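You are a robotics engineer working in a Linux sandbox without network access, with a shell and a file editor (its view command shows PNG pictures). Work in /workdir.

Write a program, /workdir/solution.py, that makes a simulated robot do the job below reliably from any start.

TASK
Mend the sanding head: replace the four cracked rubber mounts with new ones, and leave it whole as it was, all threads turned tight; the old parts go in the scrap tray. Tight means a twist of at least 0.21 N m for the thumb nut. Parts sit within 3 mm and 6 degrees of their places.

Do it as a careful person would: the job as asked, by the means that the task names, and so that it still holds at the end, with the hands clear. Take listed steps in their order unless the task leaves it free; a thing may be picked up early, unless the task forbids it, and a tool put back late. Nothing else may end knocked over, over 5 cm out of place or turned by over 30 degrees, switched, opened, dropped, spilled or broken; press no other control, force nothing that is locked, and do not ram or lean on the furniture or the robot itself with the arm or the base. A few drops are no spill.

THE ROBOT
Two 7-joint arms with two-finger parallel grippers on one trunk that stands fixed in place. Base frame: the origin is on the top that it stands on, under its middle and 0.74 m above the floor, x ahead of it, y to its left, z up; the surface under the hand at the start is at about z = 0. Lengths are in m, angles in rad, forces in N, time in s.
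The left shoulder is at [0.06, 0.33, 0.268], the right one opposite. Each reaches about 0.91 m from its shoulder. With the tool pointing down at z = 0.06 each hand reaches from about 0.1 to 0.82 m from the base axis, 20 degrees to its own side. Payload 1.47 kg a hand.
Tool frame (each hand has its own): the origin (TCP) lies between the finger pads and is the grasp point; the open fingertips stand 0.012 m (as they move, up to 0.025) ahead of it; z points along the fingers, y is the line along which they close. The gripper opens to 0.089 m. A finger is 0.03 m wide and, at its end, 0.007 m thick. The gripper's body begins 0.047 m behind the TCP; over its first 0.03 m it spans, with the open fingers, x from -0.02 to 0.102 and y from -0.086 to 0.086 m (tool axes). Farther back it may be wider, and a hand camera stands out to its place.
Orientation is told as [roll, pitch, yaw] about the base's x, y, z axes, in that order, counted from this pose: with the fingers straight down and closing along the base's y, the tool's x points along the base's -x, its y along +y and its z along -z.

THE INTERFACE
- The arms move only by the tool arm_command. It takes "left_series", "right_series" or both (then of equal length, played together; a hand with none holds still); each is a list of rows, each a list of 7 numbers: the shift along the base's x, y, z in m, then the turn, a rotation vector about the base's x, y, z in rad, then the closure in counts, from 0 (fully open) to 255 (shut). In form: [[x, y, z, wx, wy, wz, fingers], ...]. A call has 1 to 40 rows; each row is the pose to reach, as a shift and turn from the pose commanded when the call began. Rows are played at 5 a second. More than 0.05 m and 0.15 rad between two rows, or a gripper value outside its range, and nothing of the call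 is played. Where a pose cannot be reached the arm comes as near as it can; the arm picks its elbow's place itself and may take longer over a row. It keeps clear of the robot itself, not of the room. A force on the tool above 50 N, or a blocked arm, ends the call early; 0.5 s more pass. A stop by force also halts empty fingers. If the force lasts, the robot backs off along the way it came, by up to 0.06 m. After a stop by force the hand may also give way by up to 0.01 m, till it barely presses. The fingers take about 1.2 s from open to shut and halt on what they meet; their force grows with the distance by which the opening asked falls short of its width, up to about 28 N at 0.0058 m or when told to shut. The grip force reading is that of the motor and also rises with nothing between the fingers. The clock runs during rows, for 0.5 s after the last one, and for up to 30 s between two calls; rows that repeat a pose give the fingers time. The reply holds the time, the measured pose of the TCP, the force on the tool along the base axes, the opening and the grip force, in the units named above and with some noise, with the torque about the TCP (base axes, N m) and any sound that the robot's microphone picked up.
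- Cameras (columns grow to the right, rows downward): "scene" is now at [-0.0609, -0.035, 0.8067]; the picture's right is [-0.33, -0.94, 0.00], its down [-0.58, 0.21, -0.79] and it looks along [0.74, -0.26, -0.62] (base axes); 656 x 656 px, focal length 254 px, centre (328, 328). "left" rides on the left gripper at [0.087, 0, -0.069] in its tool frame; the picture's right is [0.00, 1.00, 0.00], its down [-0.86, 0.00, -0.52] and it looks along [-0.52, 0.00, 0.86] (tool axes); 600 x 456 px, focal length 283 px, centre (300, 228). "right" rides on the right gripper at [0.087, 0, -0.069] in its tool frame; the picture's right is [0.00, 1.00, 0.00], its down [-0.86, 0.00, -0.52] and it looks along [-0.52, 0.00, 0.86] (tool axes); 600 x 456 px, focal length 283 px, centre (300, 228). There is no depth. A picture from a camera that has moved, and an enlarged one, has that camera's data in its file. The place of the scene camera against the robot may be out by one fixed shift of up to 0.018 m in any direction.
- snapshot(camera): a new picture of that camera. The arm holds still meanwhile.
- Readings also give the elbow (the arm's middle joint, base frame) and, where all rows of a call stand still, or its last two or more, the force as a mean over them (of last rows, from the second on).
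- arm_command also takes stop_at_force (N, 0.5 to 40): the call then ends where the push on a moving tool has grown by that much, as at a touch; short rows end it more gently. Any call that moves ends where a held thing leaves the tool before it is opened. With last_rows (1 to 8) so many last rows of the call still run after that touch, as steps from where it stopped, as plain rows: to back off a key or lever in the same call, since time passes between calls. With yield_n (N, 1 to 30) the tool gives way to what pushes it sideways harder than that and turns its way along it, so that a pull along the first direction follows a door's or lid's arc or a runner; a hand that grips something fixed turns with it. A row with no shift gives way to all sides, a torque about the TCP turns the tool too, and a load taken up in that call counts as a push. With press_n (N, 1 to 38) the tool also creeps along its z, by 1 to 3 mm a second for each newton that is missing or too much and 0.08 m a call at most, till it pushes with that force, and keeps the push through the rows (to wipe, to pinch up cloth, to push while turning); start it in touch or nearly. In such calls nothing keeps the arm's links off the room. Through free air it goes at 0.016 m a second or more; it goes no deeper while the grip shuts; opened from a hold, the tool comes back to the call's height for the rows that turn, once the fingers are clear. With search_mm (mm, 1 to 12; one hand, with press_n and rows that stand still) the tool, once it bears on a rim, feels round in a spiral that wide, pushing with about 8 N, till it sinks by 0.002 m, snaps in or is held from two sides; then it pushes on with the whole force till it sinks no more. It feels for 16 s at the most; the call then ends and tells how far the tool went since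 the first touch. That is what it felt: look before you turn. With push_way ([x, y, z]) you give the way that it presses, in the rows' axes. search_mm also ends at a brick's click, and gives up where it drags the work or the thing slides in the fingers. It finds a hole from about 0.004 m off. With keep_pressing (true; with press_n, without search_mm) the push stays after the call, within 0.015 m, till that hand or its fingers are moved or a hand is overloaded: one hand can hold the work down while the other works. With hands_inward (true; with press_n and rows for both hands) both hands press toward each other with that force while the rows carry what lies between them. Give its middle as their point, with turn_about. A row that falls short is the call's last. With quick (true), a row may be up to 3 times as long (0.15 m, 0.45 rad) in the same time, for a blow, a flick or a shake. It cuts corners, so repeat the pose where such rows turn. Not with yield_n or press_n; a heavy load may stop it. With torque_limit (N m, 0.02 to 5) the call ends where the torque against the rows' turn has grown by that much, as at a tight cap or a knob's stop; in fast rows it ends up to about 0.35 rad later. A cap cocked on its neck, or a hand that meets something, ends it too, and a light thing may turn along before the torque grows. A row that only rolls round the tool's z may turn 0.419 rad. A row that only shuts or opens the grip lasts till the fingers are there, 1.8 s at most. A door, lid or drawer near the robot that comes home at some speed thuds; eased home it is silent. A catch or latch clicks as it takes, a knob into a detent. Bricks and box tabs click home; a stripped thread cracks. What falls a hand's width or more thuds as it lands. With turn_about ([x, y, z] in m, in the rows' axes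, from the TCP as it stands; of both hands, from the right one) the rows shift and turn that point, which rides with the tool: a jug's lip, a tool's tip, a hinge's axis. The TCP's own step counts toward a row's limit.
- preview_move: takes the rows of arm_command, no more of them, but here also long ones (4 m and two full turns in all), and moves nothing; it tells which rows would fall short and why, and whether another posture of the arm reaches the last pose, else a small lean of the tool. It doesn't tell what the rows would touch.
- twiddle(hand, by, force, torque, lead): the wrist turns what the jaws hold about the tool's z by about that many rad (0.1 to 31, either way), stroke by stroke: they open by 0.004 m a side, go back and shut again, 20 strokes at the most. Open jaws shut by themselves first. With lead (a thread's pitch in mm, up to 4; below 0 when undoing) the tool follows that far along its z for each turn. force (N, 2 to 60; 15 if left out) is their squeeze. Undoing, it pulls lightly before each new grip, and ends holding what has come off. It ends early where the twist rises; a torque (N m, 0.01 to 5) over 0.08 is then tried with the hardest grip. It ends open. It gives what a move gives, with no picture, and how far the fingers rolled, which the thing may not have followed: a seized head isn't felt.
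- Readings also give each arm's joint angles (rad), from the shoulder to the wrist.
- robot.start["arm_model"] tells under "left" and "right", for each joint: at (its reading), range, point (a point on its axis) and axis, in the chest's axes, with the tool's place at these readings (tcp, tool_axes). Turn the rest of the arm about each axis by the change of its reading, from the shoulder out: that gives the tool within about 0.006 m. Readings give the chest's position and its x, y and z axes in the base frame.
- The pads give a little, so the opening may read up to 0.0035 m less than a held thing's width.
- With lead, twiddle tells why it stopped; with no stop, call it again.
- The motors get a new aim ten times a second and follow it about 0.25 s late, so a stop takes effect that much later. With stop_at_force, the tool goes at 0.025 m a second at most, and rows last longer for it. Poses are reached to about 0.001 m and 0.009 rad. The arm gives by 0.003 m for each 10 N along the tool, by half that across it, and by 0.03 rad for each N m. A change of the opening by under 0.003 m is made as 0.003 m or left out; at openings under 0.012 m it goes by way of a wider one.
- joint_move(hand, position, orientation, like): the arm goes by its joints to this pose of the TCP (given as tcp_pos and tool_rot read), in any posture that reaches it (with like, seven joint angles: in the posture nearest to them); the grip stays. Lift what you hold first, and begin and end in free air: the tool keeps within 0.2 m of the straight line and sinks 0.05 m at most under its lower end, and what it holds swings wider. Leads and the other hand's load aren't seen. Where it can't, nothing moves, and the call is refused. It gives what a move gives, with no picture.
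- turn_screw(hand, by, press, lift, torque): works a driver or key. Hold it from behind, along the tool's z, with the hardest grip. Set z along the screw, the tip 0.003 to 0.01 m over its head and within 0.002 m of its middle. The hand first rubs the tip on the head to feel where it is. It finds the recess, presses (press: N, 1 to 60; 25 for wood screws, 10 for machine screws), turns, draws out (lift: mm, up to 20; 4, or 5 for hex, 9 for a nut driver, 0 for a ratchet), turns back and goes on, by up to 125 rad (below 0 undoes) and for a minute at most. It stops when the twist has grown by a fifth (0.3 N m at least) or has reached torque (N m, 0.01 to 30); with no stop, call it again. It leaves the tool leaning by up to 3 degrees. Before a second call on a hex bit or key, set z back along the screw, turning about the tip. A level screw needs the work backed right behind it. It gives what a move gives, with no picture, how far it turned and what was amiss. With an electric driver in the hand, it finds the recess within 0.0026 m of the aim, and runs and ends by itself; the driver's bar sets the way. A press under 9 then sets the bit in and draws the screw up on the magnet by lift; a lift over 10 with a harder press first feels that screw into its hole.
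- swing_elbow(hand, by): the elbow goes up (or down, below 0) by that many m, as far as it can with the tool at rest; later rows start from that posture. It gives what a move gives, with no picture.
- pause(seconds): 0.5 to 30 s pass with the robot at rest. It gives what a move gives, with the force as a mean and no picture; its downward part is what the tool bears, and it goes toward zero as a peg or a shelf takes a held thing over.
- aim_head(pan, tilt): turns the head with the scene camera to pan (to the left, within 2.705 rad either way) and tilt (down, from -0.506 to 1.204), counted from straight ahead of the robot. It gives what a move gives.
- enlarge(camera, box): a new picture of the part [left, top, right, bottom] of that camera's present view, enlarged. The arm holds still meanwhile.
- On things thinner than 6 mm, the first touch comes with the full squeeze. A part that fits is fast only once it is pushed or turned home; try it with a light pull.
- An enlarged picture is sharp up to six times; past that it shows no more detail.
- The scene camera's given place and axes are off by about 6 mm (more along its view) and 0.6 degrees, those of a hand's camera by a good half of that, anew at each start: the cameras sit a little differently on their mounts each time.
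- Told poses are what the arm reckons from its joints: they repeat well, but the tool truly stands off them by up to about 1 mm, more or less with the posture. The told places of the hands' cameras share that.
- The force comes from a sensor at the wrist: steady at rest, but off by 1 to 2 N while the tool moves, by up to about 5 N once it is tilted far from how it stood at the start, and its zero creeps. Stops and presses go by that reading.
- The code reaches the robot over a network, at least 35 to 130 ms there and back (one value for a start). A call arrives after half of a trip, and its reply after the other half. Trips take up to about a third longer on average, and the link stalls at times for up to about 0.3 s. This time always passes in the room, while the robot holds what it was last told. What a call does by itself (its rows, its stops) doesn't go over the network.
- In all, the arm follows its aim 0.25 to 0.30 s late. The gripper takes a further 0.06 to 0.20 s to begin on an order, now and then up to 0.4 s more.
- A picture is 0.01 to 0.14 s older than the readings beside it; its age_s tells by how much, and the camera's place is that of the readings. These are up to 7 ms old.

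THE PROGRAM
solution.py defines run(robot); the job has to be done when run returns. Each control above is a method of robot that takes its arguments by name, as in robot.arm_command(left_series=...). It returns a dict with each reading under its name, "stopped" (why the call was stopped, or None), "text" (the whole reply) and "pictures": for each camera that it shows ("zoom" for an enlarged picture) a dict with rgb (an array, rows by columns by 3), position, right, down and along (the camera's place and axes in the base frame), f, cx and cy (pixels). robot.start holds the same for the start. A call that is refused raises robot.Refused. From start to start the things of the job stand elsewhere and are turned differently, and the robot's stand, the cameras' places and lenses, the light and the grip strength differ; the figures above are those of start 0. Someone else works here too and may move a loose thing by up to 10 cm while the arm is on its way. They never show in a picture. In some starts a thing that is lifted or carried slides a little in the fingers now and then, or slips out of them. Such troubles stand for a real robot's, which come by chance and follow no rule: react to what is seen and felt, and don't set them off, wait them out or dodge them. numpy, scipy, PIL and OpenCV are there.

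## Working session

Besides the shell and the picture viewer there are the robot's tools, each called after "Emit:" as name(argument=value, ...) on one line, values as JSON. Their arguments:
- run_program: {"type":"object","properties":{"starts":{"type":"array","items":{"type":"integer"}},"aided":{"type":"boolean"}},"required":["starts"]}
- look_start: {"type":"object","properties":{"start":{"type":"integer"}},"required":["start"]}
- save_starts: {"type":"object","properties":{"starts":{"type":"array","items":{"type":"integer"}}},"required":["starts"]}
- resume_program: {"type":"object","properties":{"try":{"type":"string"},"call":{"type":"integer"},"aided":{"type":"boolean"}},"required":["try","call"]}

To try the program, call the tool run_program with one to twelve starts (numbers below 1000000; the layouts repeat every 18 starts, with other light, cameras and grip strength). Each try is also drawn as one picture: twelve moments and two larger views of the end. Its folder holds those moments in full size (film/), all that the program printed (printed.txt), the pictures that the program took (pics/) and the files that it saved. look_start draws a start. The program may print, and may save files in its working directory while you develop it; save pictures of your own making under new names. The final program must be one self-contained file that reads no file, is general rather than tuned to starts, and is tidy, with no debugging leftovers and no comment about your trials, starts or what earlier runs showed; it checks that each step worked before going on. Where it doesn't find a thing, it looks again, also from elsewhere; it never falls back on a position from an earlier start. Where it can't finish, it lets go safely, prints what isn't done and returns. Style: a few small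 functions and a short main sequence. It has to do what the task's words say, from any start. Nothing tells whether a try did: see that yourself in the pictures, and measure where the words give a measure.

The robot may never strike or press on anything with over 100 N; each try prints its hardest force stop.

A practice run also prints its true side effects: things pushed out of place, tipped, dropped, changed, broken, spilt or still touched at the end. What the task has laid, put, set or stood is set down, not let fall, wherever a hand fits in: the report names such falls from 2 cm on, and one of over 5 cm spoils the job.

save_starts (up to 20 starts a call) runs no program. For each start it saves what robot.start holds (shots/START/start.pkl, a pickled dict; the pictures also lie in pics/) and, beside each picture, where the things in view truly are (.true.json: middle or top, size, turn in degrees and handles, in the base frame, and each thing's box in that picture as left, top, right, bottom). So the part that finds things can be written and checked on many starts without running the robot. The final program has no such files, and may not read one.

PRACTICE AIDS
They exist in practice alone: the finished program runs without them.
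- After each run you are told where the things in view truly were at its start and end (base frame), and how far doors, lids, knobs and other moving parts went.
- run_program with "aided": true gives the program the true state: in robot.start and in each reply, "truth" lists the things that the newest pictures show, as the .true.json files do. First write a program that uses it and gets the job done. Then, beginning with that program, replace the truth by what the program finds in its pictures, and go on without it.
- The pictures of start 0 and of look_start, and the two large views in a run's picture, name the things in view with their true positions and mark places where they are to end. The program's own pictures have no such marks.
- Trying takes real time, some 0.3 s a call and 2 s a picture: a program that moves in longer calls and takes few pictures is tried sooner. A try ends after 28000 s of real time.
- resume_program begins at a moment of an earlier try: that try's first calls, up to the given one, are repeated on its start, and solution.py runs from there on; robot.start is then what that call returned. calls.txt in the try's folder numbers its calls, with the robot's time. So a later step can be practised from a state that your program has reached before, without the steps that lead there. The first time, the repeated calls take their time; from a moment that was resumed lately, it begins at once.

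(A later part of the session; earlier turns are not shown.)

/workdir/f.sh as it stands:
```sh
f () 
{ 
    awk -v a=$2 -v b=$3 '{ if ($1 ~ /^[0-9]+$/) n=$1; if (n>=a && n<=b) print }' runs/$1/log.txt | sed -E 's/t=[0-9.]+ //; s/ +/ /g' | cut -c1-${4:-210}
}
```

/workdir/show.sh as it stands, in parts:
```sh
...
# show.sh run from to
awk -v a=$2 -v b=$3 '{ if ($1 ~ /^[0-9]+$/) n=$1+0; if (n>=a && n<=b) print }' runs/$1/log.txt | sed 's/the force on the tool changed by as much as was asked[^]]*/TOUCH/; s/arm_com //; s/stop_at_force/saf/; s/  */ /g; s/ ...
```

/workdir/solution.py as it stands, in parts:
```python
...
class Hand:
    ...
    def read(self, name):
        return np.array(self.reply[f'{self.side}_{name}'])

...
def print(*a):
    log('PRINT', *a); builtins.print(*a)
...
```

```bash
cd /workdir; source f.sh; f 051_start2020 60 76 420 | sed -E 's/q=\[[^]]*\] //; s/; the commanded.*//; s/the force on the tool changed by as much as was asked/F/' | cut -c1-190; f 051_start2020 77 107 420 | grep "^ T" | cut -c1-100; echo; grep -h "spot pad" runs/051_start2025/log.txt runs/051_start2026/log.txt runs/051_start2022/log.txt | cut -c1-100;  f 051_start2022 490 498 200 | sed -E 's/q=\[[^]]*\] //' | cut -c1-150
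```

```text
 60 arm_com p=[ 0.5053 -0.4133 0.1499] r=[-0.002 -0.005 -0.714] F=[-0.5 0.1 0.1] w=0.0279 
 61 arm_com p=[ 0.5053 -0.4133 0.1499] r=[-0.002 -0.005 -0.714] F=[-0.3 0.2 0. ] w=0.042 
 62 arm_com p=[ 0.5056 -0.4136 0.1502] r=[-0.002 0. 2.506] F=[-0.1 0.2 0.4] w=0.042 
 63 arm_com p=[ 0.5055 -0.4138 0.15 ] r=[-0.004 0. 1.386] F=[0. 0. 0.] w=0.042 
 64 twiddle p=[ 0.506 -0.4138 0.1531] r=[-0.014 0.007 -0.712] F=[-0.1 0.1 0. ] w=0.042 {'by': -25, 'lead': -1.25} ['fingers rolled: -16.755', 'strokes: 6']
 65 arm_com p=[ 0.5057 -0.4139 0.153 ] r=[-0.005 0. -0.712] F=[ 0. -0.1 0.3] w=0.042 
 66 arm_com p=[ 0.5057 -0.4139 0.1531] r=[-0.005 0. -0.712] F=[-0.1 -0.2 0.6] w=0.0276 
 67 arm_com p=[ 0.5057 -0.4139 0.1531] r=[-0.005 0. -0.712] F=[ 0. -0.2 0.4] w=0.0276 {'stop_at_force': 4} ["stopped in row 2 (right hand): F
 68 arm_com p=[ 0.5057 -0.4139 0.1531] r=[-0.002 0.002 -0.71 ] F=[0.1 0. 0.3] w=0.0276 {'stop_at_force': 4} ["stopped in row 2 (right hand): F
 69 arm_com p=[ 0.5057 -0.414 0.1531] r=[ 0. 0.003 -0.71 ] F=[ 0.3 -0.2 0.2] w=0.0276 
 70 arm_com p=[ 0.5056 -0.4139 0.1531] r=[ 0.002 -0.005 -0.71 ] F=[-0.1 -0.1 0.1] w=0.042 
 71 arm_com p=[ 0.5057 -0.4138 0.1531] r=[ 0.008 -0.004 2.496] F=[-0.1 0.1 0.1] w=0.042 
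 72 arm_com p=[ 0.5057 -0.4134 0.1536] r=[0.002 0.002 1.382] F=[-0.4 -0.1 0.1] w=0.042 
 73 twiddle p=[ 0.5057 -0.4138 0.1549] r=[ 0.004 -0.005 1.332] F=[-0.3 0.4 -0.1] w=0.042 {'by': -25, 'lead': -1.25} ['fingers rolled: -12.549', 'strokes: 8']
 74 arm_com p=[ 0.5056 -0.4138 0.1539] r=[ 0.004 -0.005 1.332] F=[-0.3 0.2 0.2] w=0.042 
 75 arm_com p=[ 0.5055 -0.4138 0.1539] r=[-0.003 -0.003 1.332] F=[-0.4 0.1 0.3] w=0.0279 
 76 arm_com p=[ 0.5055 -0.4138 0.1539] r=[-0.003 -0.003 1.332] F=[-0.1 0.3 0. ] w=0.0279 {'stop_at_force': 4} ["stopped in row 2 (right hand): F
 T thick was [0.506, -0.414, 0.117] y-45.0 t0; thumb nut [0.506, -0.414, 0.133] y135.0 t0

spot pad score 0.93 share 1.00 err [-0.1 -0.3] yaw 0.3 tilt 0 moved 0.2
spot pad score 0.88 share 0.95 err [0.5 0.7] yaw 0.4 tilt 0 moved 0.8
spot pad score 0.97 share 1.00 err [-0.9  0.5] yaw -0.2 tilt 0 moved 0.8
spot pad score 0.90 share 0.96 err [-0.3  0.1] yaw 0.2 tilt 0 moved 0.4
spot pad score 0.91 share 1.00 err [-1.3  0.7] yaw 0.2 tilt 0 moved 1.1
spot pad score 0.77 share 0.43 err [-4.3 -2.2] yaw 0.3 tilt 15 moved 1.9
spot pad score 0.93 share 0.64 err [-3.3 -2.8] yaw 0.5 tilt 15 moved 1.2
spot pad score 0.95 share 0.65 err [-3.4 -2.7] yaw 0.4 tilt 15 moved 0.2
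spot pad score 0.92 share 1.00 err [-0.3 -0.8] yaw -0.2 tilt 0 moved 0.3
 490 pause p=[0.3164 0.1044 0.1906] r=[ 0.002 0.002 -2.361] F=[ 0.6 -0.4 0.1] w=0.0 
 491 enlarge
spot pad score 0.91 share 1.00 err [-1.3 0.7] yaw 0.2 tilt 0 moved 1.1
 492 swing_e p=[0.3164 0.1047 0.1904] r=[ 0. 0. -2.362] F=[ 0.7 -0.7 0.4] w=0.0 {'by': 0.029200000000000004} 
 493 arm_com p=[0.3565 0.1453 0.1901] r=[0.004 0.002 2.36 ] F=[ 0.5 -0.7 0.1] w=0.0 
 494 arm_com p=[0.3565 0.1452 0.1901] r=[0.004 0.002 2.361] F=[ 0.6 -0.7 0.2] w=0.0844 
 495 arm_com p=[0.357 0.1455 0.069 ] r=[-0.002 0.002 2.361] F=[ 0.7 -0.7 0.4] w=0.0844 {'stop_at_force': 10} 
 T sanding p [0.285, 0.178, 0.017] y-44.0 t15
 496 arm_com p=[0.3566 0.1451 0.0423] r=[0.005 0.002 2.36 ] F=[ 0.7 -0.4 1.6] w=0.0844 {'stop_at_force': 6} ["stopped in row 12 (left hand): the force
 T sanding p [0.285, 0.177, 0.016] y-43.0 t14
 497 arm_com p=[0.3569 0.144 0.0396] r=[0.003 0.002 2.367] F=[-0.2 -0.9 4.6] w=0.0851 {'stop_at_force': 6} ["stopped in row 4 (left hand): the force o
 T sanding p [0.286, 0.178, 0.018] y-42.0 t8
RAISE Lost the pad is not where it was seen in pick
 498 arm_com p=[0.3568 0.1445 0.04 ] r=[0.003 0.002 2.365] F=[-0.3 -1. 4.5] w=0.0851 
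 T sanding p [0.286, 0.178, 0.017] y-42.0 t10
SEARCH pad
```

```bash
cd /workdir; source f.sh; f 051_start2017 428 437 420 | sed -E 's/q=\[[^]]*\] //; s/; the commanded.*//; s/the force on the tool changed by as much as was asked/F/' | cut -c1-170; echo ...; f 051_start2017 460 466 420 | sed -E 's/q=\[[^]]*\] //; s/; the commanded.*//; s/the force on the tool changed by as much as was asked/F/' | cut -c1-170;  echo ...; f 051_start2017 494 512 420 | sed -E 's/q=\[[^]]*\] //; s/; the commanded.*//; s/the force on the tool changed by as much as was asked/F/' | cut -c1-190; ls runs/051_start2017/pics | sed -n '40,70p' | tr '\n' ' '
```

```text
 428 pause p=[0.4554 0.1597 0.1897] r=[ 0. 0. -2.361] F=[-0.1 -0.1 0.3] w=0.0 
 429 enlarge
spot nut score 0.80 share 1.00 err [-0.2 -0.3] yaw -0.0 tilt 0 moved 1.7
 430 arm_com p=[0.5039 0.2094 0.1897] r=[0.001 0.003 2.351] F=[ 0. -0.1 0.7] w=0.0 
 431 arm_com p=[0.5038 0.2098 0.1902] r=[0. 0.003 2.353] F=[-0.4 -0.1 0.8] w=0.0413 
 432 arm_com p=[0.5034 0.2102 0.0472] r=[0. 0.003 2.353] F=[-0.2 0. 0.8] w=0.0413 {'stop_at_force': 10} 
 433 arm_com p=[0.5039 0.2105 0.026 ] r=[-0.002 -0.003 2.353] F=[-0.1 0. -0.1] w=0.0413 {'stop_at_force': 6} 
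 434 arm_com p=[0.504 0.21 0.0261] r=[-0.002 -0.005 2.353] F=[ 0.1 -0.2 0.7] w=0.0281 
 435 arm_com p=[0.5034 0.2101 0.0391] r=[-0.002 -0.005 2.353] F=[ 0. -0.1 -0.1] w=0.0281 
 T thumb nut [0.504, 0.211, 0.019] y167.0 t0
 436 arm_com p=[0.5038 0.2096 0.1905] r=[ 0.002 -0.002 2.351] F=[ 0.4 -0.2 0.9] w=0.0 ['heard: thud', 'stopped in row 5 (left hand): the held thing left the tool
 T thumb nut [0.457, 0.144, 0.006] y113.0 t180
RAISE Lost the nut is not in the fingers in pick
 437 arm_com p=[0.5036 0.2096 0.1908] r=[ 0.003 -0.002 2.351] F=[-0.1 -0.2 0.3] w=0.042 
SEARCH nut
...
 460 enlarge
spot nut score 0.86 share 1.00 err [-0.3 -0.6] yaw 0.0 tilt 180 moved 0.1
 461 arm_com p=[0.4583 0.1442 0.1904] r=[ 0.002 -0.003 -2.622] F=[-0.4 -0.4 0.6] w=0.0 
 462 arm_com p=[0.4577 0.1437 0.1905] r=[ 0.003 -0.003 -2.622] F=[-0.2 -0.1 0.6] w=0.0416 
 463 arm_com p=[0.4578 0.1432 0.0458] r=[ 0.002 -0.005 -2.622] F=[ 0. -0.2 0.4] w=0.0416 {'stop_at_force': 10} 
 464 arm_com p=[0.4571 0.1428 0.0255] r=[ 0.002 0.003 -2.623] F=[ 0.1 -0.3 0.6] w=0.0416 {'stop_at_force': 6} 
 465 arm_com p=[0.4572 0.1433 0.0256] r=[ 0.002 0.003 -2.622] F=[-0.1 0. 0.7] w=0.0276 
 466 arm_com p=[0.4576 0.1435 0.0378] r=[ 0.002 0.003 -2.622] F=[-0.1 -0.1 0.4] w=0.0 ['stopped in row 3 (left hand): the held thing left the tool
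 T thumb nut [0.458, 0.144, 0.006] y111.0 t180
RAISE Lost the nut is not in the fingers in pick
...
 494 arm_com p=[0.4582 0.1434 0.0261] r=[-0.004 0.002 -2.625] F=[0.3 0. 0.6] w=0.0276 
 T thumb nut [0.458, 0.144, 0.006] y110.0 t180
 495 arm_com p=[0.4581 0.1431 0.0378] r=[-0.004 0.002 -2.625] F=[-0.1 -0.1 0. ] w=0.0276 
 T thumb nut [0.458, 0.144, 0.018] y110.0 t180
 496 arm_com p=[0.4577 0.1433 0.1907] r=[-0.004 0.002 -2.625] F=[-0.2 -0.4 -0.1] w=0.0276 
 T thumb nut [0.458, 0.144, 0.171] y110.0 t180
insert nut
 497 arm_com p=[0.4713 0.2893 0.1897] r=[ 0.004 0.004 -2.494] F=[-0.5 -0.4 -0.5] w=0.0276 
 T thumb nut [0.471, 0.29, 0.17] y118.0 t180
 498 arm_com p=[0.4847 0.4351 0.1895] r=[ 0.005 0.002 -2.36 ] F=[-0.3 0.2 -0.3] w=0.0276 
 T thumb nut [0.484, 0.435, 0.17] y126.0 t180
 499 arm_com p=[0.4846 0.4342 0.1689] r=[ 0.002 0.002 -2.36 ] F=[-0.2 0. -0.1] w=0.0276 
 T thumb nut [0.485, 0.435, 0.149] y126.0 t180
 500 arm_com p=[0.485 0.435 0.1461] r=[ 0. 0.002 -2.36 ] F=[-0.5 -0.5 1.1] w=0.0276 {'stop_at_force': 4} ["stopped in row 9 (left hand): F
 T thumb nut [0.485, 0.435, 0.126] y126.0 t180
 501 arm_com p=[0.4852 0.434 0.1461] r=[ 0. 0.002 -2.36 ] F=[-0.4 -0.6 1.1] w=0.0276 {'stop_at_force': 4} ["stopped in row 2 (left hand): F
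 T thumb nut [0.485, 0.434, 0.126] y126.0 t180
 502 arm_com p=[0.4847 0.4342 0.1461] r=[ 0. -0.007 -0.787] F=[-0.5 -0.1 0.8] w=0.0276 
 T thick was [0.485, 0.435, 0.117] y52.0 t0; thumb nut [0.485, 0.435, 0.126] y-144.0 t179
 503 twiddle p=[0.4843 0.4348 0.146 ] r=[0. 0.003 2.494] F=[-0.4 0. 0.5] w=0.0416 {'by': 3, 'lead': 1.25, 'torque': 0.3} ['fingers rolled: 3.002', 'strokes: 2']
 T thick was [0.484, 0.436, 0.117] y44.0 t0; thumb nut [0.484, 0.435, 0.126] y43.0 t180
 504 arm_com p=[0.4849 0.4333 0.1487] r=[0. 0.005 2.494] F=[ 0. -0.4 0.4] w=0.0416 {'stop_at_force': 6} 
 505 arm_com p=[0.4842 0.4342 0.1487] r=[ 0.004 -0.002 -1.3 ] F=[-0.1 -0.2 0.3] w=0.0416 
 506 twiddle p=[0.4851 0.4341 0.1487] r=[-0.002 0. 1.978] F=[0. 0.2 0.6] w=0.042 {'by': 3, 'lead': 1.25, 'torque': 0.3} ['fingers rolled: 3.002', 'strokes: 2']
 T thick was [0.485, 0.435, 0.117] y23.0 t0; thumb nut [0.485, 0.435, 0.126] y-130.0 t180
 507 arm_com p=[0.4851 0.4341 0.1487] r=[-0.002 0. 1.978] F=[0. 0.1 0.5] w=0.042 {'stop_at_force': 6} 
 508 arm_com p=[0.4849 0.4343 0.1478] r=[ 0. -0.002 -1.325] F=[-0.2 -0.1 0.4] w=0.042 
 509 twiddle p=[0.4849 0.4341 0.1478] r=[ 0. -0.002 1.96 ] F=[-0.2 -0.2 0.5] w=0.042 {'by': 3, 'lead': 1.25, 'torque': 0.3} ['fingers rolled: 3.002', 'strokes: 2']
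 T thick was [0.485, 0.435, 0.117] y9.0 t0; thumb nut [0.484, 0.435, 0.126] y59.0 t180
 510 arm_com p=[0.4842 0.4349 0.1481] r=[-0.001 -0.002 1.961] F=[-0.2 -0.5 0.6] w=0.042 {'stop_at_force': 6} 
 511 arm_com p=[0.4839 0.4343 0.1477] r=[-0.005 0.002 -1.325] F=[-0.2 -0.1 0.5] w=0.042 
 512 twiddle p=[0.4844 0.4348 0.1477] r=[-0.002 0. 1.953] F=[-0.1 -0.2 0.4] w=0.0413 {'by': 3, 'lead': 1.25, 'torque': 0.3} ['fingers rolled: 3.002', 'strokes: 2']
 T thick was [0.485, 0.435, 0.117] y-6.0 t0; thumb nut [0.484, 0.436, 0.126] y-113.0 t180
243_zoom.png 257_zoom.json 257_zoom.png 271_zoom.json 271_zoom.png 275_zoom.json 275_zoom.png 282_zoom.json 282_zoom.png 312_zoom.json 312_zoom.png 315_zoom.json 315_zoom.png 344_zoom.json 344_zoom.png 351_zoom.json 351_zoom.png 384_zoom.json 384_zoom.png 387_zoom.json 387_zoom.png 418_zoom.json 418_zoom.png 426_left.json 426_left.png 447_zoom.json 447_zoom.png 472_zoom.json 472_zoom.png 485_zoom.json 485_zoom.png 
```

```bash
cd /workdir; cat dev/x_moved.py; cat > /tmp/exp.py <<'P'
import numpy as np
def run(robot):
    def show(n,r):
        t=[(x['centre'],x['yaw'],x['tilt']) for x in r.get('truth',[]) if 'thumb nut' in x['name']]
        print(n,r['right_tcp_pos'],r['right_tool_rot'],r['right_ft_force'],r['right_ft_torque'],r['right_width'],t,[l[:110] for l in r['text'].split('\n') if not l.startswith(('time','left_','right_','chest','head pan','hardest','stops so'))]); return r
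    def mv(rows,g,**k): return robot.arm_command(right_series=[list(map(float,r))+[g] for r in rows],**k)
    Z=[0]*6
    show('shut',mv([Z],255))
    for i in range(3): show('turn back',mv([[0,0,0,0,0,.1*k] for k in (1,2,3)],255))
    for i in range(3): show('turn on',mv([[0,0,0,0,0,-.1*k] for k in (1,2,3)],255))
    for i in range(3): show('pull',mv([[0,0,.001,0,0,0],[0,0,.002,0,0,0]],255))
P
cp /tmp/exp.py solution.py; sed -n 74,79p runs/051_start2020/calls.txt | cut -c1-120
```

```text
# practice only: makes the program believe that a parked part lies 4 to 10 cm from where it is
import random
ST = dict(on=False, half=0, shift=None)
def _shift(s, thing):
    for _ in range(50):
        a, d = random.uniform(0, 2 * np.pi), random.uniform(0.045, 0.1)
        p = thing.top + turned([d, 0, 0], a)
        if s.within_reach(p) and apart(p, s.hand.shoulder) > 0.28 and not any(t.covers(p, 0.04) for t in s.bench.things if t is not thing) and not s.bench.head.covers(p, 0.08):
            log('STAGED moved', thing.kind.name, round(d, 3)); thing.top = p; return
_tr = Job.transfer
def _transfer(s, thing, deliver, *where):
    if ST['on'] and thing.loose and thing.kind is not NEW: _shift(s, thing)
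    _tr(s, thing, deliver, *where)
Job.transfer = _transfer
_grasp = Hand.grasp
def _off_grasp(s, thing, askew=False):
    if ST['on'] and thing.kind is PAD and not askew:
        log('STAGED grip', thing.kind.name); s.level(s.position[2] - 0.008, step=0.003)
    return _grasp(s, thing, askew)
Hand.grasp = _off_grasp
_tight = Job.tighten_nut
def _half(s, home):
    if ST['half']:
        s.hand.held = None
        for _ in range(ST['half']):
            s.hand.twiddle(3, torque=NUT_TWIST); s.hand.go(home + 0.002 * UP, step=0.003, stop_at_force=6)
        log('STAGED half-threaded'); ST['half'] = 0
    else: _tight(s, home)
Job.tighten_nut = _half
_level = Hand.level
def _drop_washer(s, z, **o):
    if s.held and s.held.kind is WASHER and z == TRAVEL_Z and not ST.get('dropped'):
        ST['dropped'] = 1; log('STAGED washer let go over the spindle'); s.jaws(0.04)
    return _level(s, z, **o)
Hand.level = _drop_washer
def scrap_old_mounts(s):
    random.seed(float(s.bench.head.top[0])); ST.update(on=True, half=random.choice([0, 2, 4, 6]))
def fit_new_mounts(s): pass
Job.scrap_old_mounts, Job.fit_new_mounts = scrap_old_mounts, fit_new_mounts
74 316.6 s arm_command
75 318.0 s arm_command
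76 319.1 s arm_command
77 320.2 s arm_command
78 321.0 s arm_command
79 322.2 s arm_command
```

Emit:
resume_program(try="051_start2020", call=78, aided=true)

```text
start 2020: the program ran to its end; ended at 332 s after 10 calls; force stops 0; side effects: platen nut is still touched; picture: runs/052_start2020/film.png
truly, at the start (base frame, m): new rubber mount middle [0.274, -0.42, 0.028], turned -47.0 degrees; new rubber mount middle [0.307, -0.389, 0.028], turned -47.0 degrees; new rubber mount middle [0.339, -0.359, 0.028], turned -47.0 degrees; new rubber mount middle [0.372, -0.328, 0.028], turned -47.0 degrees; pad plate middle [0.506, -0.414, 0.109], turned -45.0 degrees; sanding pad middle [0.506, -0.414, 0.124], turned -45.0 degrees; cracked rubber mount middle [0.449, -0.383, 0.092], turned -45.0 degrees; scrap tray top [0.61, -0.56, 0.004], turned -40.0 degrees; leaflet middle [0.757, -0.207, 0.133], turned -49.0 degrees; spares block middle [0.309, -0.359, 0.008], turned -47.0 degrees; scrap tray middle [0.61, -0.56, 0.015], turned -40.0 degrees
truly, at the end (base frame, m): new rubber mount middle [0.307, -0.389, 0.028], turned -47.0 degrees; new rubber mount middle [0.339, -0.359, 0.028], turned -47.0 degrees; new rubber mount middle [0.372, -0.328, 0.028], turned -47.0 degrees; pad plate middle [0.506, -0.414, 0.109], turned -45.0 degrees; thick washer middle [0.506, -0.414, 0.117], turned -45.0 degrees; thumb nut middle [0.506, -0.414, 0.133], turned 84.0 degrees; sanding pad middle [0.407, -0.52, 0.017], turned -45.0 degrees; cracked rubber mount middle [0.449, -0.383, 0.092], turned -45.0 degrees; cracked rubber mount middle [0.537, -0.47, 0.092], turned -45.0 degrees; cracked rubber mount middle [0.562, -0.445, 0.092], turned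 -45.0 degrees; scrap tray top [0.61, -0.56, 0.004], turned -40.0 degrees; scrap tray middle [0.61, -0.56, 0.015], turned -40.0 degrees; spares block middle [0.309, -0.359, 0.008], turned -47.0 degrees; leaflet middle [0.757, -0.207, 0.133], turned -49.0 degrees; walnut panel middle [0.732, -0.647, 0.047], turned -45.0 degrees; walnut panel middle [0.696, -0.682, 0.047], turned -45.0 degrees
shut [0.5055, -0.4137, 0.1539] [0.0, 0.005, 1.333] [-0.3, 0.4, 0.2] [0.02, -0.09, 0.0] 0.0279 [] ["right joints allow a turn about the tool's z of: [1.396, -4.538]"]
turn back [0.5056, -0.4145, 0.1538] [0.0, 0.005, 1.623] [-1.3, -1.9, 0.7] [-0.04, -0.03, -0.39] 0.0272 [] ["right joints allow a turn about the tool's z of: [1.745, -4.363]"]
turn back [0.5058, -0.4135, 0.1539] [0.003, 0.002, 1.934] [1.5, 1.3, 0.3] [-0.06, -0.01, -0.11] 0.0276 [] ["right joints allow a turn about the tool's z of: [1.92, -4.014]"]
turn back [0.506, -0.4139, 0.1538] [0.002, 0.001, 2.223] [-0.1, 0.8, 0.5] [-0.05, -0.06, -0.29] 0.0276 [] ["right joints allow a turn about the tool's z of: [2.269, -3.665]"]
turn on [0.5059, -0.4139, 0.1538] [0.001, 0.002, 1.93] [0.0, 0.3, 0.6] [-0.01, 0.0, 0.02] 0.0276 [] ["right joints allow a turn about the tool's z of: [1.92, -4.014]"]
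turn on [0.5059, -0.4139, 0.1537] [0.002, 0.002, 1.637] [0.2, 0.3, 0.5] [-0.04, 0.02, 0.0] 0.0276 [] ["right joints allow a turn about the tool's z of: [1.745, -4.363]"]
turn on [0.5059, -0.4139, 0.1537] [0.002, 0.002, 1.335] [-0.2, 0.2, 0.5] [-0.07, -0.02, 0.01] 0.0276 [] ["right joints allow a turn about the tool's z of: [1.396, -4.538]"]
pull [0.5059, -0.4139, 0.1537] [0.002, 0.002, 1.335] [1.7, -0.1, -2.2] [-0.06, -0.06, -0.01] 0.0276 [] ["right joints allow a turn about the tool's z of: [1.396, -4.538]"]
pull [0.5059, -0.4139, 0.1537] [0.002, 0.002, 1.335] [3.5, -0.2, -6.6] [-0.08, -0.13, -0.01] 0.0276 [] ["right joints allow a turn about the tool's z of: [1.396, -4.538]"]
pull [0.5058, -0.4139, 0.1537] [0.0, 0.002, 1.335] [5.7, -0.6, -10.5] [-0.09, -0.17, -0.03] 0.0276 [] ["right joints allow a turn about the tool's z of: [1.396, -4.538]"]
```

```bash
cd /workdir; grep -h "twiddle.*-25" runs/051*/log.txt runs/048*/log.txt | sed -E 's/.*p=\[ ?[-0-9.]+ +[-0-9.]+ +([0-9.]+) *\].*w=([0-9.]+).*\} /\1 \2 /' | tr -d "'" | sed -E 's/fingers rolled: //; s/strokes: /s/; s/it has come off.*/OFF/; s/[][,]//g' | cut -c1-60 | awk '{printf "%s | ", $0; if ($0 ~ /off|OFF/) print ""}' | cut -c1-230 | head -24; python3 - <<'P'
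s=open('/tmp/exp.py').read()
s=s[:s.index("    show('shut'")].replace("if not l.startswith((","if 'joints allow' not in l and not l.startswith((")+'''    show('shut',mv([Z],255))
    for i in range(5): show('pull',mv([[0,0,.001,0,0,0]],255))
    for i in range(3): show('turn back',mv([[0,0,0,0,0,.1*k] for k in (1,2,3)],255))
    for i in range(3): show('pull',mv([[0,0,.001,0,0,0],[0,0,.002,0,0,0]],255))
'''
open('/workdir/solution.py','w').write(s)
P
```

```text
0.1503 0.0412 -16.947 s7 | 0.154 0.0421 -15.97 s6 | 0.1612 0.0269 -10.472 s4 stopped: OFF | 
0.1504 0.0421 -17.104 s6 | 0.1528 0.041 -16.93 s6 | 0.1591 0.0277 -10.472 s4 stopped: OFF | 
0.1512 0.042 -17.104 s6 | 0.1561 0.0415 -16.93 s6 | 0.1607 0.0275 -13.614 s5 stopped: OFF | 
0.1539 0.042 -17.122 s7 | 0.1565 0.0413 -16.93 s6 | 0.1604 0.0276 -10.472 s4 stopped: OFF | 
0.1496 0.0413 -13.806 s6 | 0.1528 0.042 -16.214 s6 | 0.1597 0.0281 -13.614 s5 stopped: OFF | 
0.1491 0.0412 -16.633 s6 | 0.1529 0.042 -16.755 s6 | 0.1594 0.0279 -7.33 s3 stopped: OFF | 
0.1499 0.042 -16.755 s6 | 0.1531 0.042 -16.755 s6 | 0.1549 0.042 -12.549 s8 | 0.1564 0.042 -16.773 s7 | 0.1573 0.042 -16.773 s7 | 0.1559 0.042 -11.938 s8 | 0.1508 0.0419 -17.104 s6 | 0.1545 0.0412 -16.93 s6 | 0.1563 0.0416 -9.547 
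0.1508 0.0422 -17.122 s7 | 0.154 0.0411 -16.93 s6 | 0.1601 0.0275 -7.33 s3 stopped: OFF | 
0.1488 0.042 -17.104 s6 | 0.1513 0.0411 -16.93 s6 | 0.159 0.0279 -13.631 s8 stopped: OFF | 
0.151 0.0419 -17.104 s6 | 0.1548 0.0413 -16.93 s6 | 0.1597 0.028 -8.378 s5 stopped: OFF | 
0.1511 0.0412 -16.947 s7 | 0.1539 0.0421 -15.97 s6 | 0.1554 0.0416 -12.933 s10 | 0.1521 0.0419 -17.279 s6 | 0.1551 0.0419 -16.93 s6 | 0.1601 0.0271 -7.33 s3 stopped: OFF | 
0.1499 0.042 -16.755 s6 | 0.1525 0.042 -16.755 s6 | 0.1594 0.0281 -7.33 s3 stopped: OFF | 
0.1491 0.0424 -16.773 s7 | 0.1532 0.0412 -16.755 s6 | 0.1583 0.0272 -7.33 s3 stopped: OFF | 
0.153 0.0413 -16.947 s7 | 0.1553 0.042 -16.93 s6 | 0.16 0.0272 -7.33 s3 stopped: OFF | 
0.1491 0.042 -13.806 s6 | 0.1517 0.0416 -16.93 s6 | 0.1576 0.0273 -7.33 s3 stopped: OFF | 
0.1501 0.0422 -17.104 s6 | 0.1533 0.041 -16.93 s6 | 0.1598 0.0277 -7.33 s3 stopped: OFF | 
0.1493 0.042 -17.122 s7 | 0.1522 0.0411 -15.987 s6 | 0.1584 0.0275 -7.33 s3 stopped: OFF | 
0.1493 0.0424 -16.755 s6 | 0.1526 0.0412 -16.755 s6 | 0.159 0.0272 -7.33 s3 stopped: OFF | 
0.15 0.0418 -17.104 s6 | 0.1532 0.0412 -16.93 s6 | 0.1605 0.0273 -10.472 s4 stopped: OFF | 
0.15 0.0413 -16.773 s7 | 0.1527 0.0413 -16.755 s6 | 0.1579 0.0272 -7.33 s3 stopped: OFF | 
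```

Emit:
resume_program(try="051_start2020", call=78, aided=true)

```text
start 2020: the program ran to its end; ended at 334 s after 12 calls; force stops 0; side effects: platen nut is still touched; picture: runs/053_start2020/film.png
truly, at the start (base frame, m): new rubber mount middle [0.274, -0.42, 0.028], turned -47.0 degrees; new rubber mount middle [0.307, -0.389, 0.028], turned -47.0 degrees; new rubber mount middle [0.339, -0.359, 0.028], turned -47.0 degrees; new rubber mount middle [0.372, -0.328, 0.028], turned -47.0 degrees; pad plate middle [0.506, -0.414, 0.109], turned -45.0 degrees; sanding pad middle [0.506, -0.414, 0.124], turned -45.0 degrees; cracked rubber mount middle [0.449, -0.383, 0.092], turned -45.0 degrees; scrap tray top [0.61, -0.56, 0.004], turned -40.0 degrees; leaflet middle [0.757, -0.207, 0.133], turned -49.0 degrees; spares block middle [0.309, -0.359, 0.008], turned -47.0 degrees; scrap tray middle [0.61, -0.56, 0.015], turned -40.0 degrees
truly, at the end (base frame, m): new rubber mount middle [0.274, -0.42, 0.028], turned -47.0 degrees; new rubber mount middle [0.307, -0.389, 0.028], turned -47.0 degrees; new rubber mount middle [0.339, -0.359, 0.028], turned -47.0 degrees; new rubber mount middle [0.372, -0.328, 0.028], turned -47.0 degrees; pad plate middle [0.506, -0.414, 0.109], turned -45.0 degrees; thick washer middle [0.506, -0.414, 0.117], turned -45.0 degrees; thumb nut middle [0.505, -0.414, 0.145], turned -174.0 degrees; sanding pad middle [0.407, -0.52, 0.017], turned -45.0 degrees; cracked rubber mount middle [0.537, -0.47, 0.092], turned -45.0 degrees; cracked rubber mount middle [0.562, -0.445, 0.092], turned -45.0 degrees; scrap tray top [0.61, -0.56, 0.004], turned -40.0 degrees; scrap tray middle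 [0.61, -0.56, 0.015], turned -40.0 degrees; spares block middle [0.309, -0.359, 0.008], turned -47.0 degrees; leaflet middle [0.757, -0.207, 0.133], turned -49.0 degrees; walnut panel middle [0.732, -0.647, 0.047], turned -45.0 degrees; walnut panel middle [0.696, -0.682, 0.047], turned -45.0 degrees
shut [0.5055, -0.4137, 0.1539] [0.0, 0.005, 1.333] [-0.3, 0.4, 0.2] [0.02, -0.09, 0.0] 0.0279 [([0.506, -0.414, 0.133], 135.0, 0)] []
pull [0.506, -0.4136, 0.1564] [-0.002, 0.005, 1.331] [0.1, 0.5, 0.2] [-0.09, 0.0, -0.01] 0.0279 [([0.506, -0.414, 0.136], 134.0, 0)] []
pull [0.506, -0.4137, 0.1557] [0.0, 0.005, 1.331] [0.3, 0.6, -0.5] [-0.09, 0.04, 0.0] 0.0279 [([0.506, -0.414, 0.135], 134.0, 0)] []
pull [0.5053, -0.4136, 0.1569] [0.0, 0.005, 1.331] [-0.2, 0.4, -0.5] [-0.06, -0.03, 0.0] 0.0279 [([0.505, -0.414, 0.137], 134.0, 0)] []
pull [0.5056, -0.4135, 0.158] [0.0, 0.005, 1.331] [-0.3, 0.3, -0.4] [-0.04, -0.05, -0.01] 0.0279 [([0.506, -0.414, 0.138], 134.0, 0)] []
pull [0.5057, -0.4137, 0.1591] [0.0, 0.005, 1.331] [0.2, 0.2, -0.4] [-0.04, 0.02, 0.0] 0.0279 [([0.506, -0.414, 0.139], 134.0, 0)] []
turn back [0.5054, -0.4139, 0.159] [0.002, 0.005, 1.633] [-0.2, 0.4, 0.0] [-0.06, -0.03, 0.0] 0.0279 [([0.505, -0.414, 0.138], 152.0, 0)] []
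turn back [0.5056, -0.4141, 0.1587] [0.002, 0.006, 1.936] [0.2, 0.5, -0.3] [-0.08, 0.02, 0.0] 0.0279 [([0.506, -0.414, 0.138], 169.0, 0)] []
turn back [0.5056, -0.4141, 0.1592] [0.002, 0.005, 2.234] [-0.1, 0.1, -0.4] [-0.02, -0.01, -0.01] 0.0279 [([0.506, -0.414, 0.139], -174.0, 0)] []
pull [0.5054, -0.4139, 0.1612] [0.002, 0.007, 2.232] [0.1, 0.4, -0.5] [-0.06, 0.0, 0.0] 0.0279 [([0.505, -0.414, 0.141], -174.0, 0)] []
pull [0.505, -0.4139, 0.1632] [0.002, 0.007, 2.232] [0.1, 0.5, -0.5] [-0.06, 0.01, -0.01] 0.0279 [([0.505, -0.414, 0.143], -174.0, 0)] []
pull [0.5053, -0.414, 0.1658] [0.002, 0.007, 2.232] [0.1, 0.2, -0.6] [-0.03, 0.01, 0.0] 0.0279 [([0.505, -0.414, 0.145], -174.0, 0)] []
```

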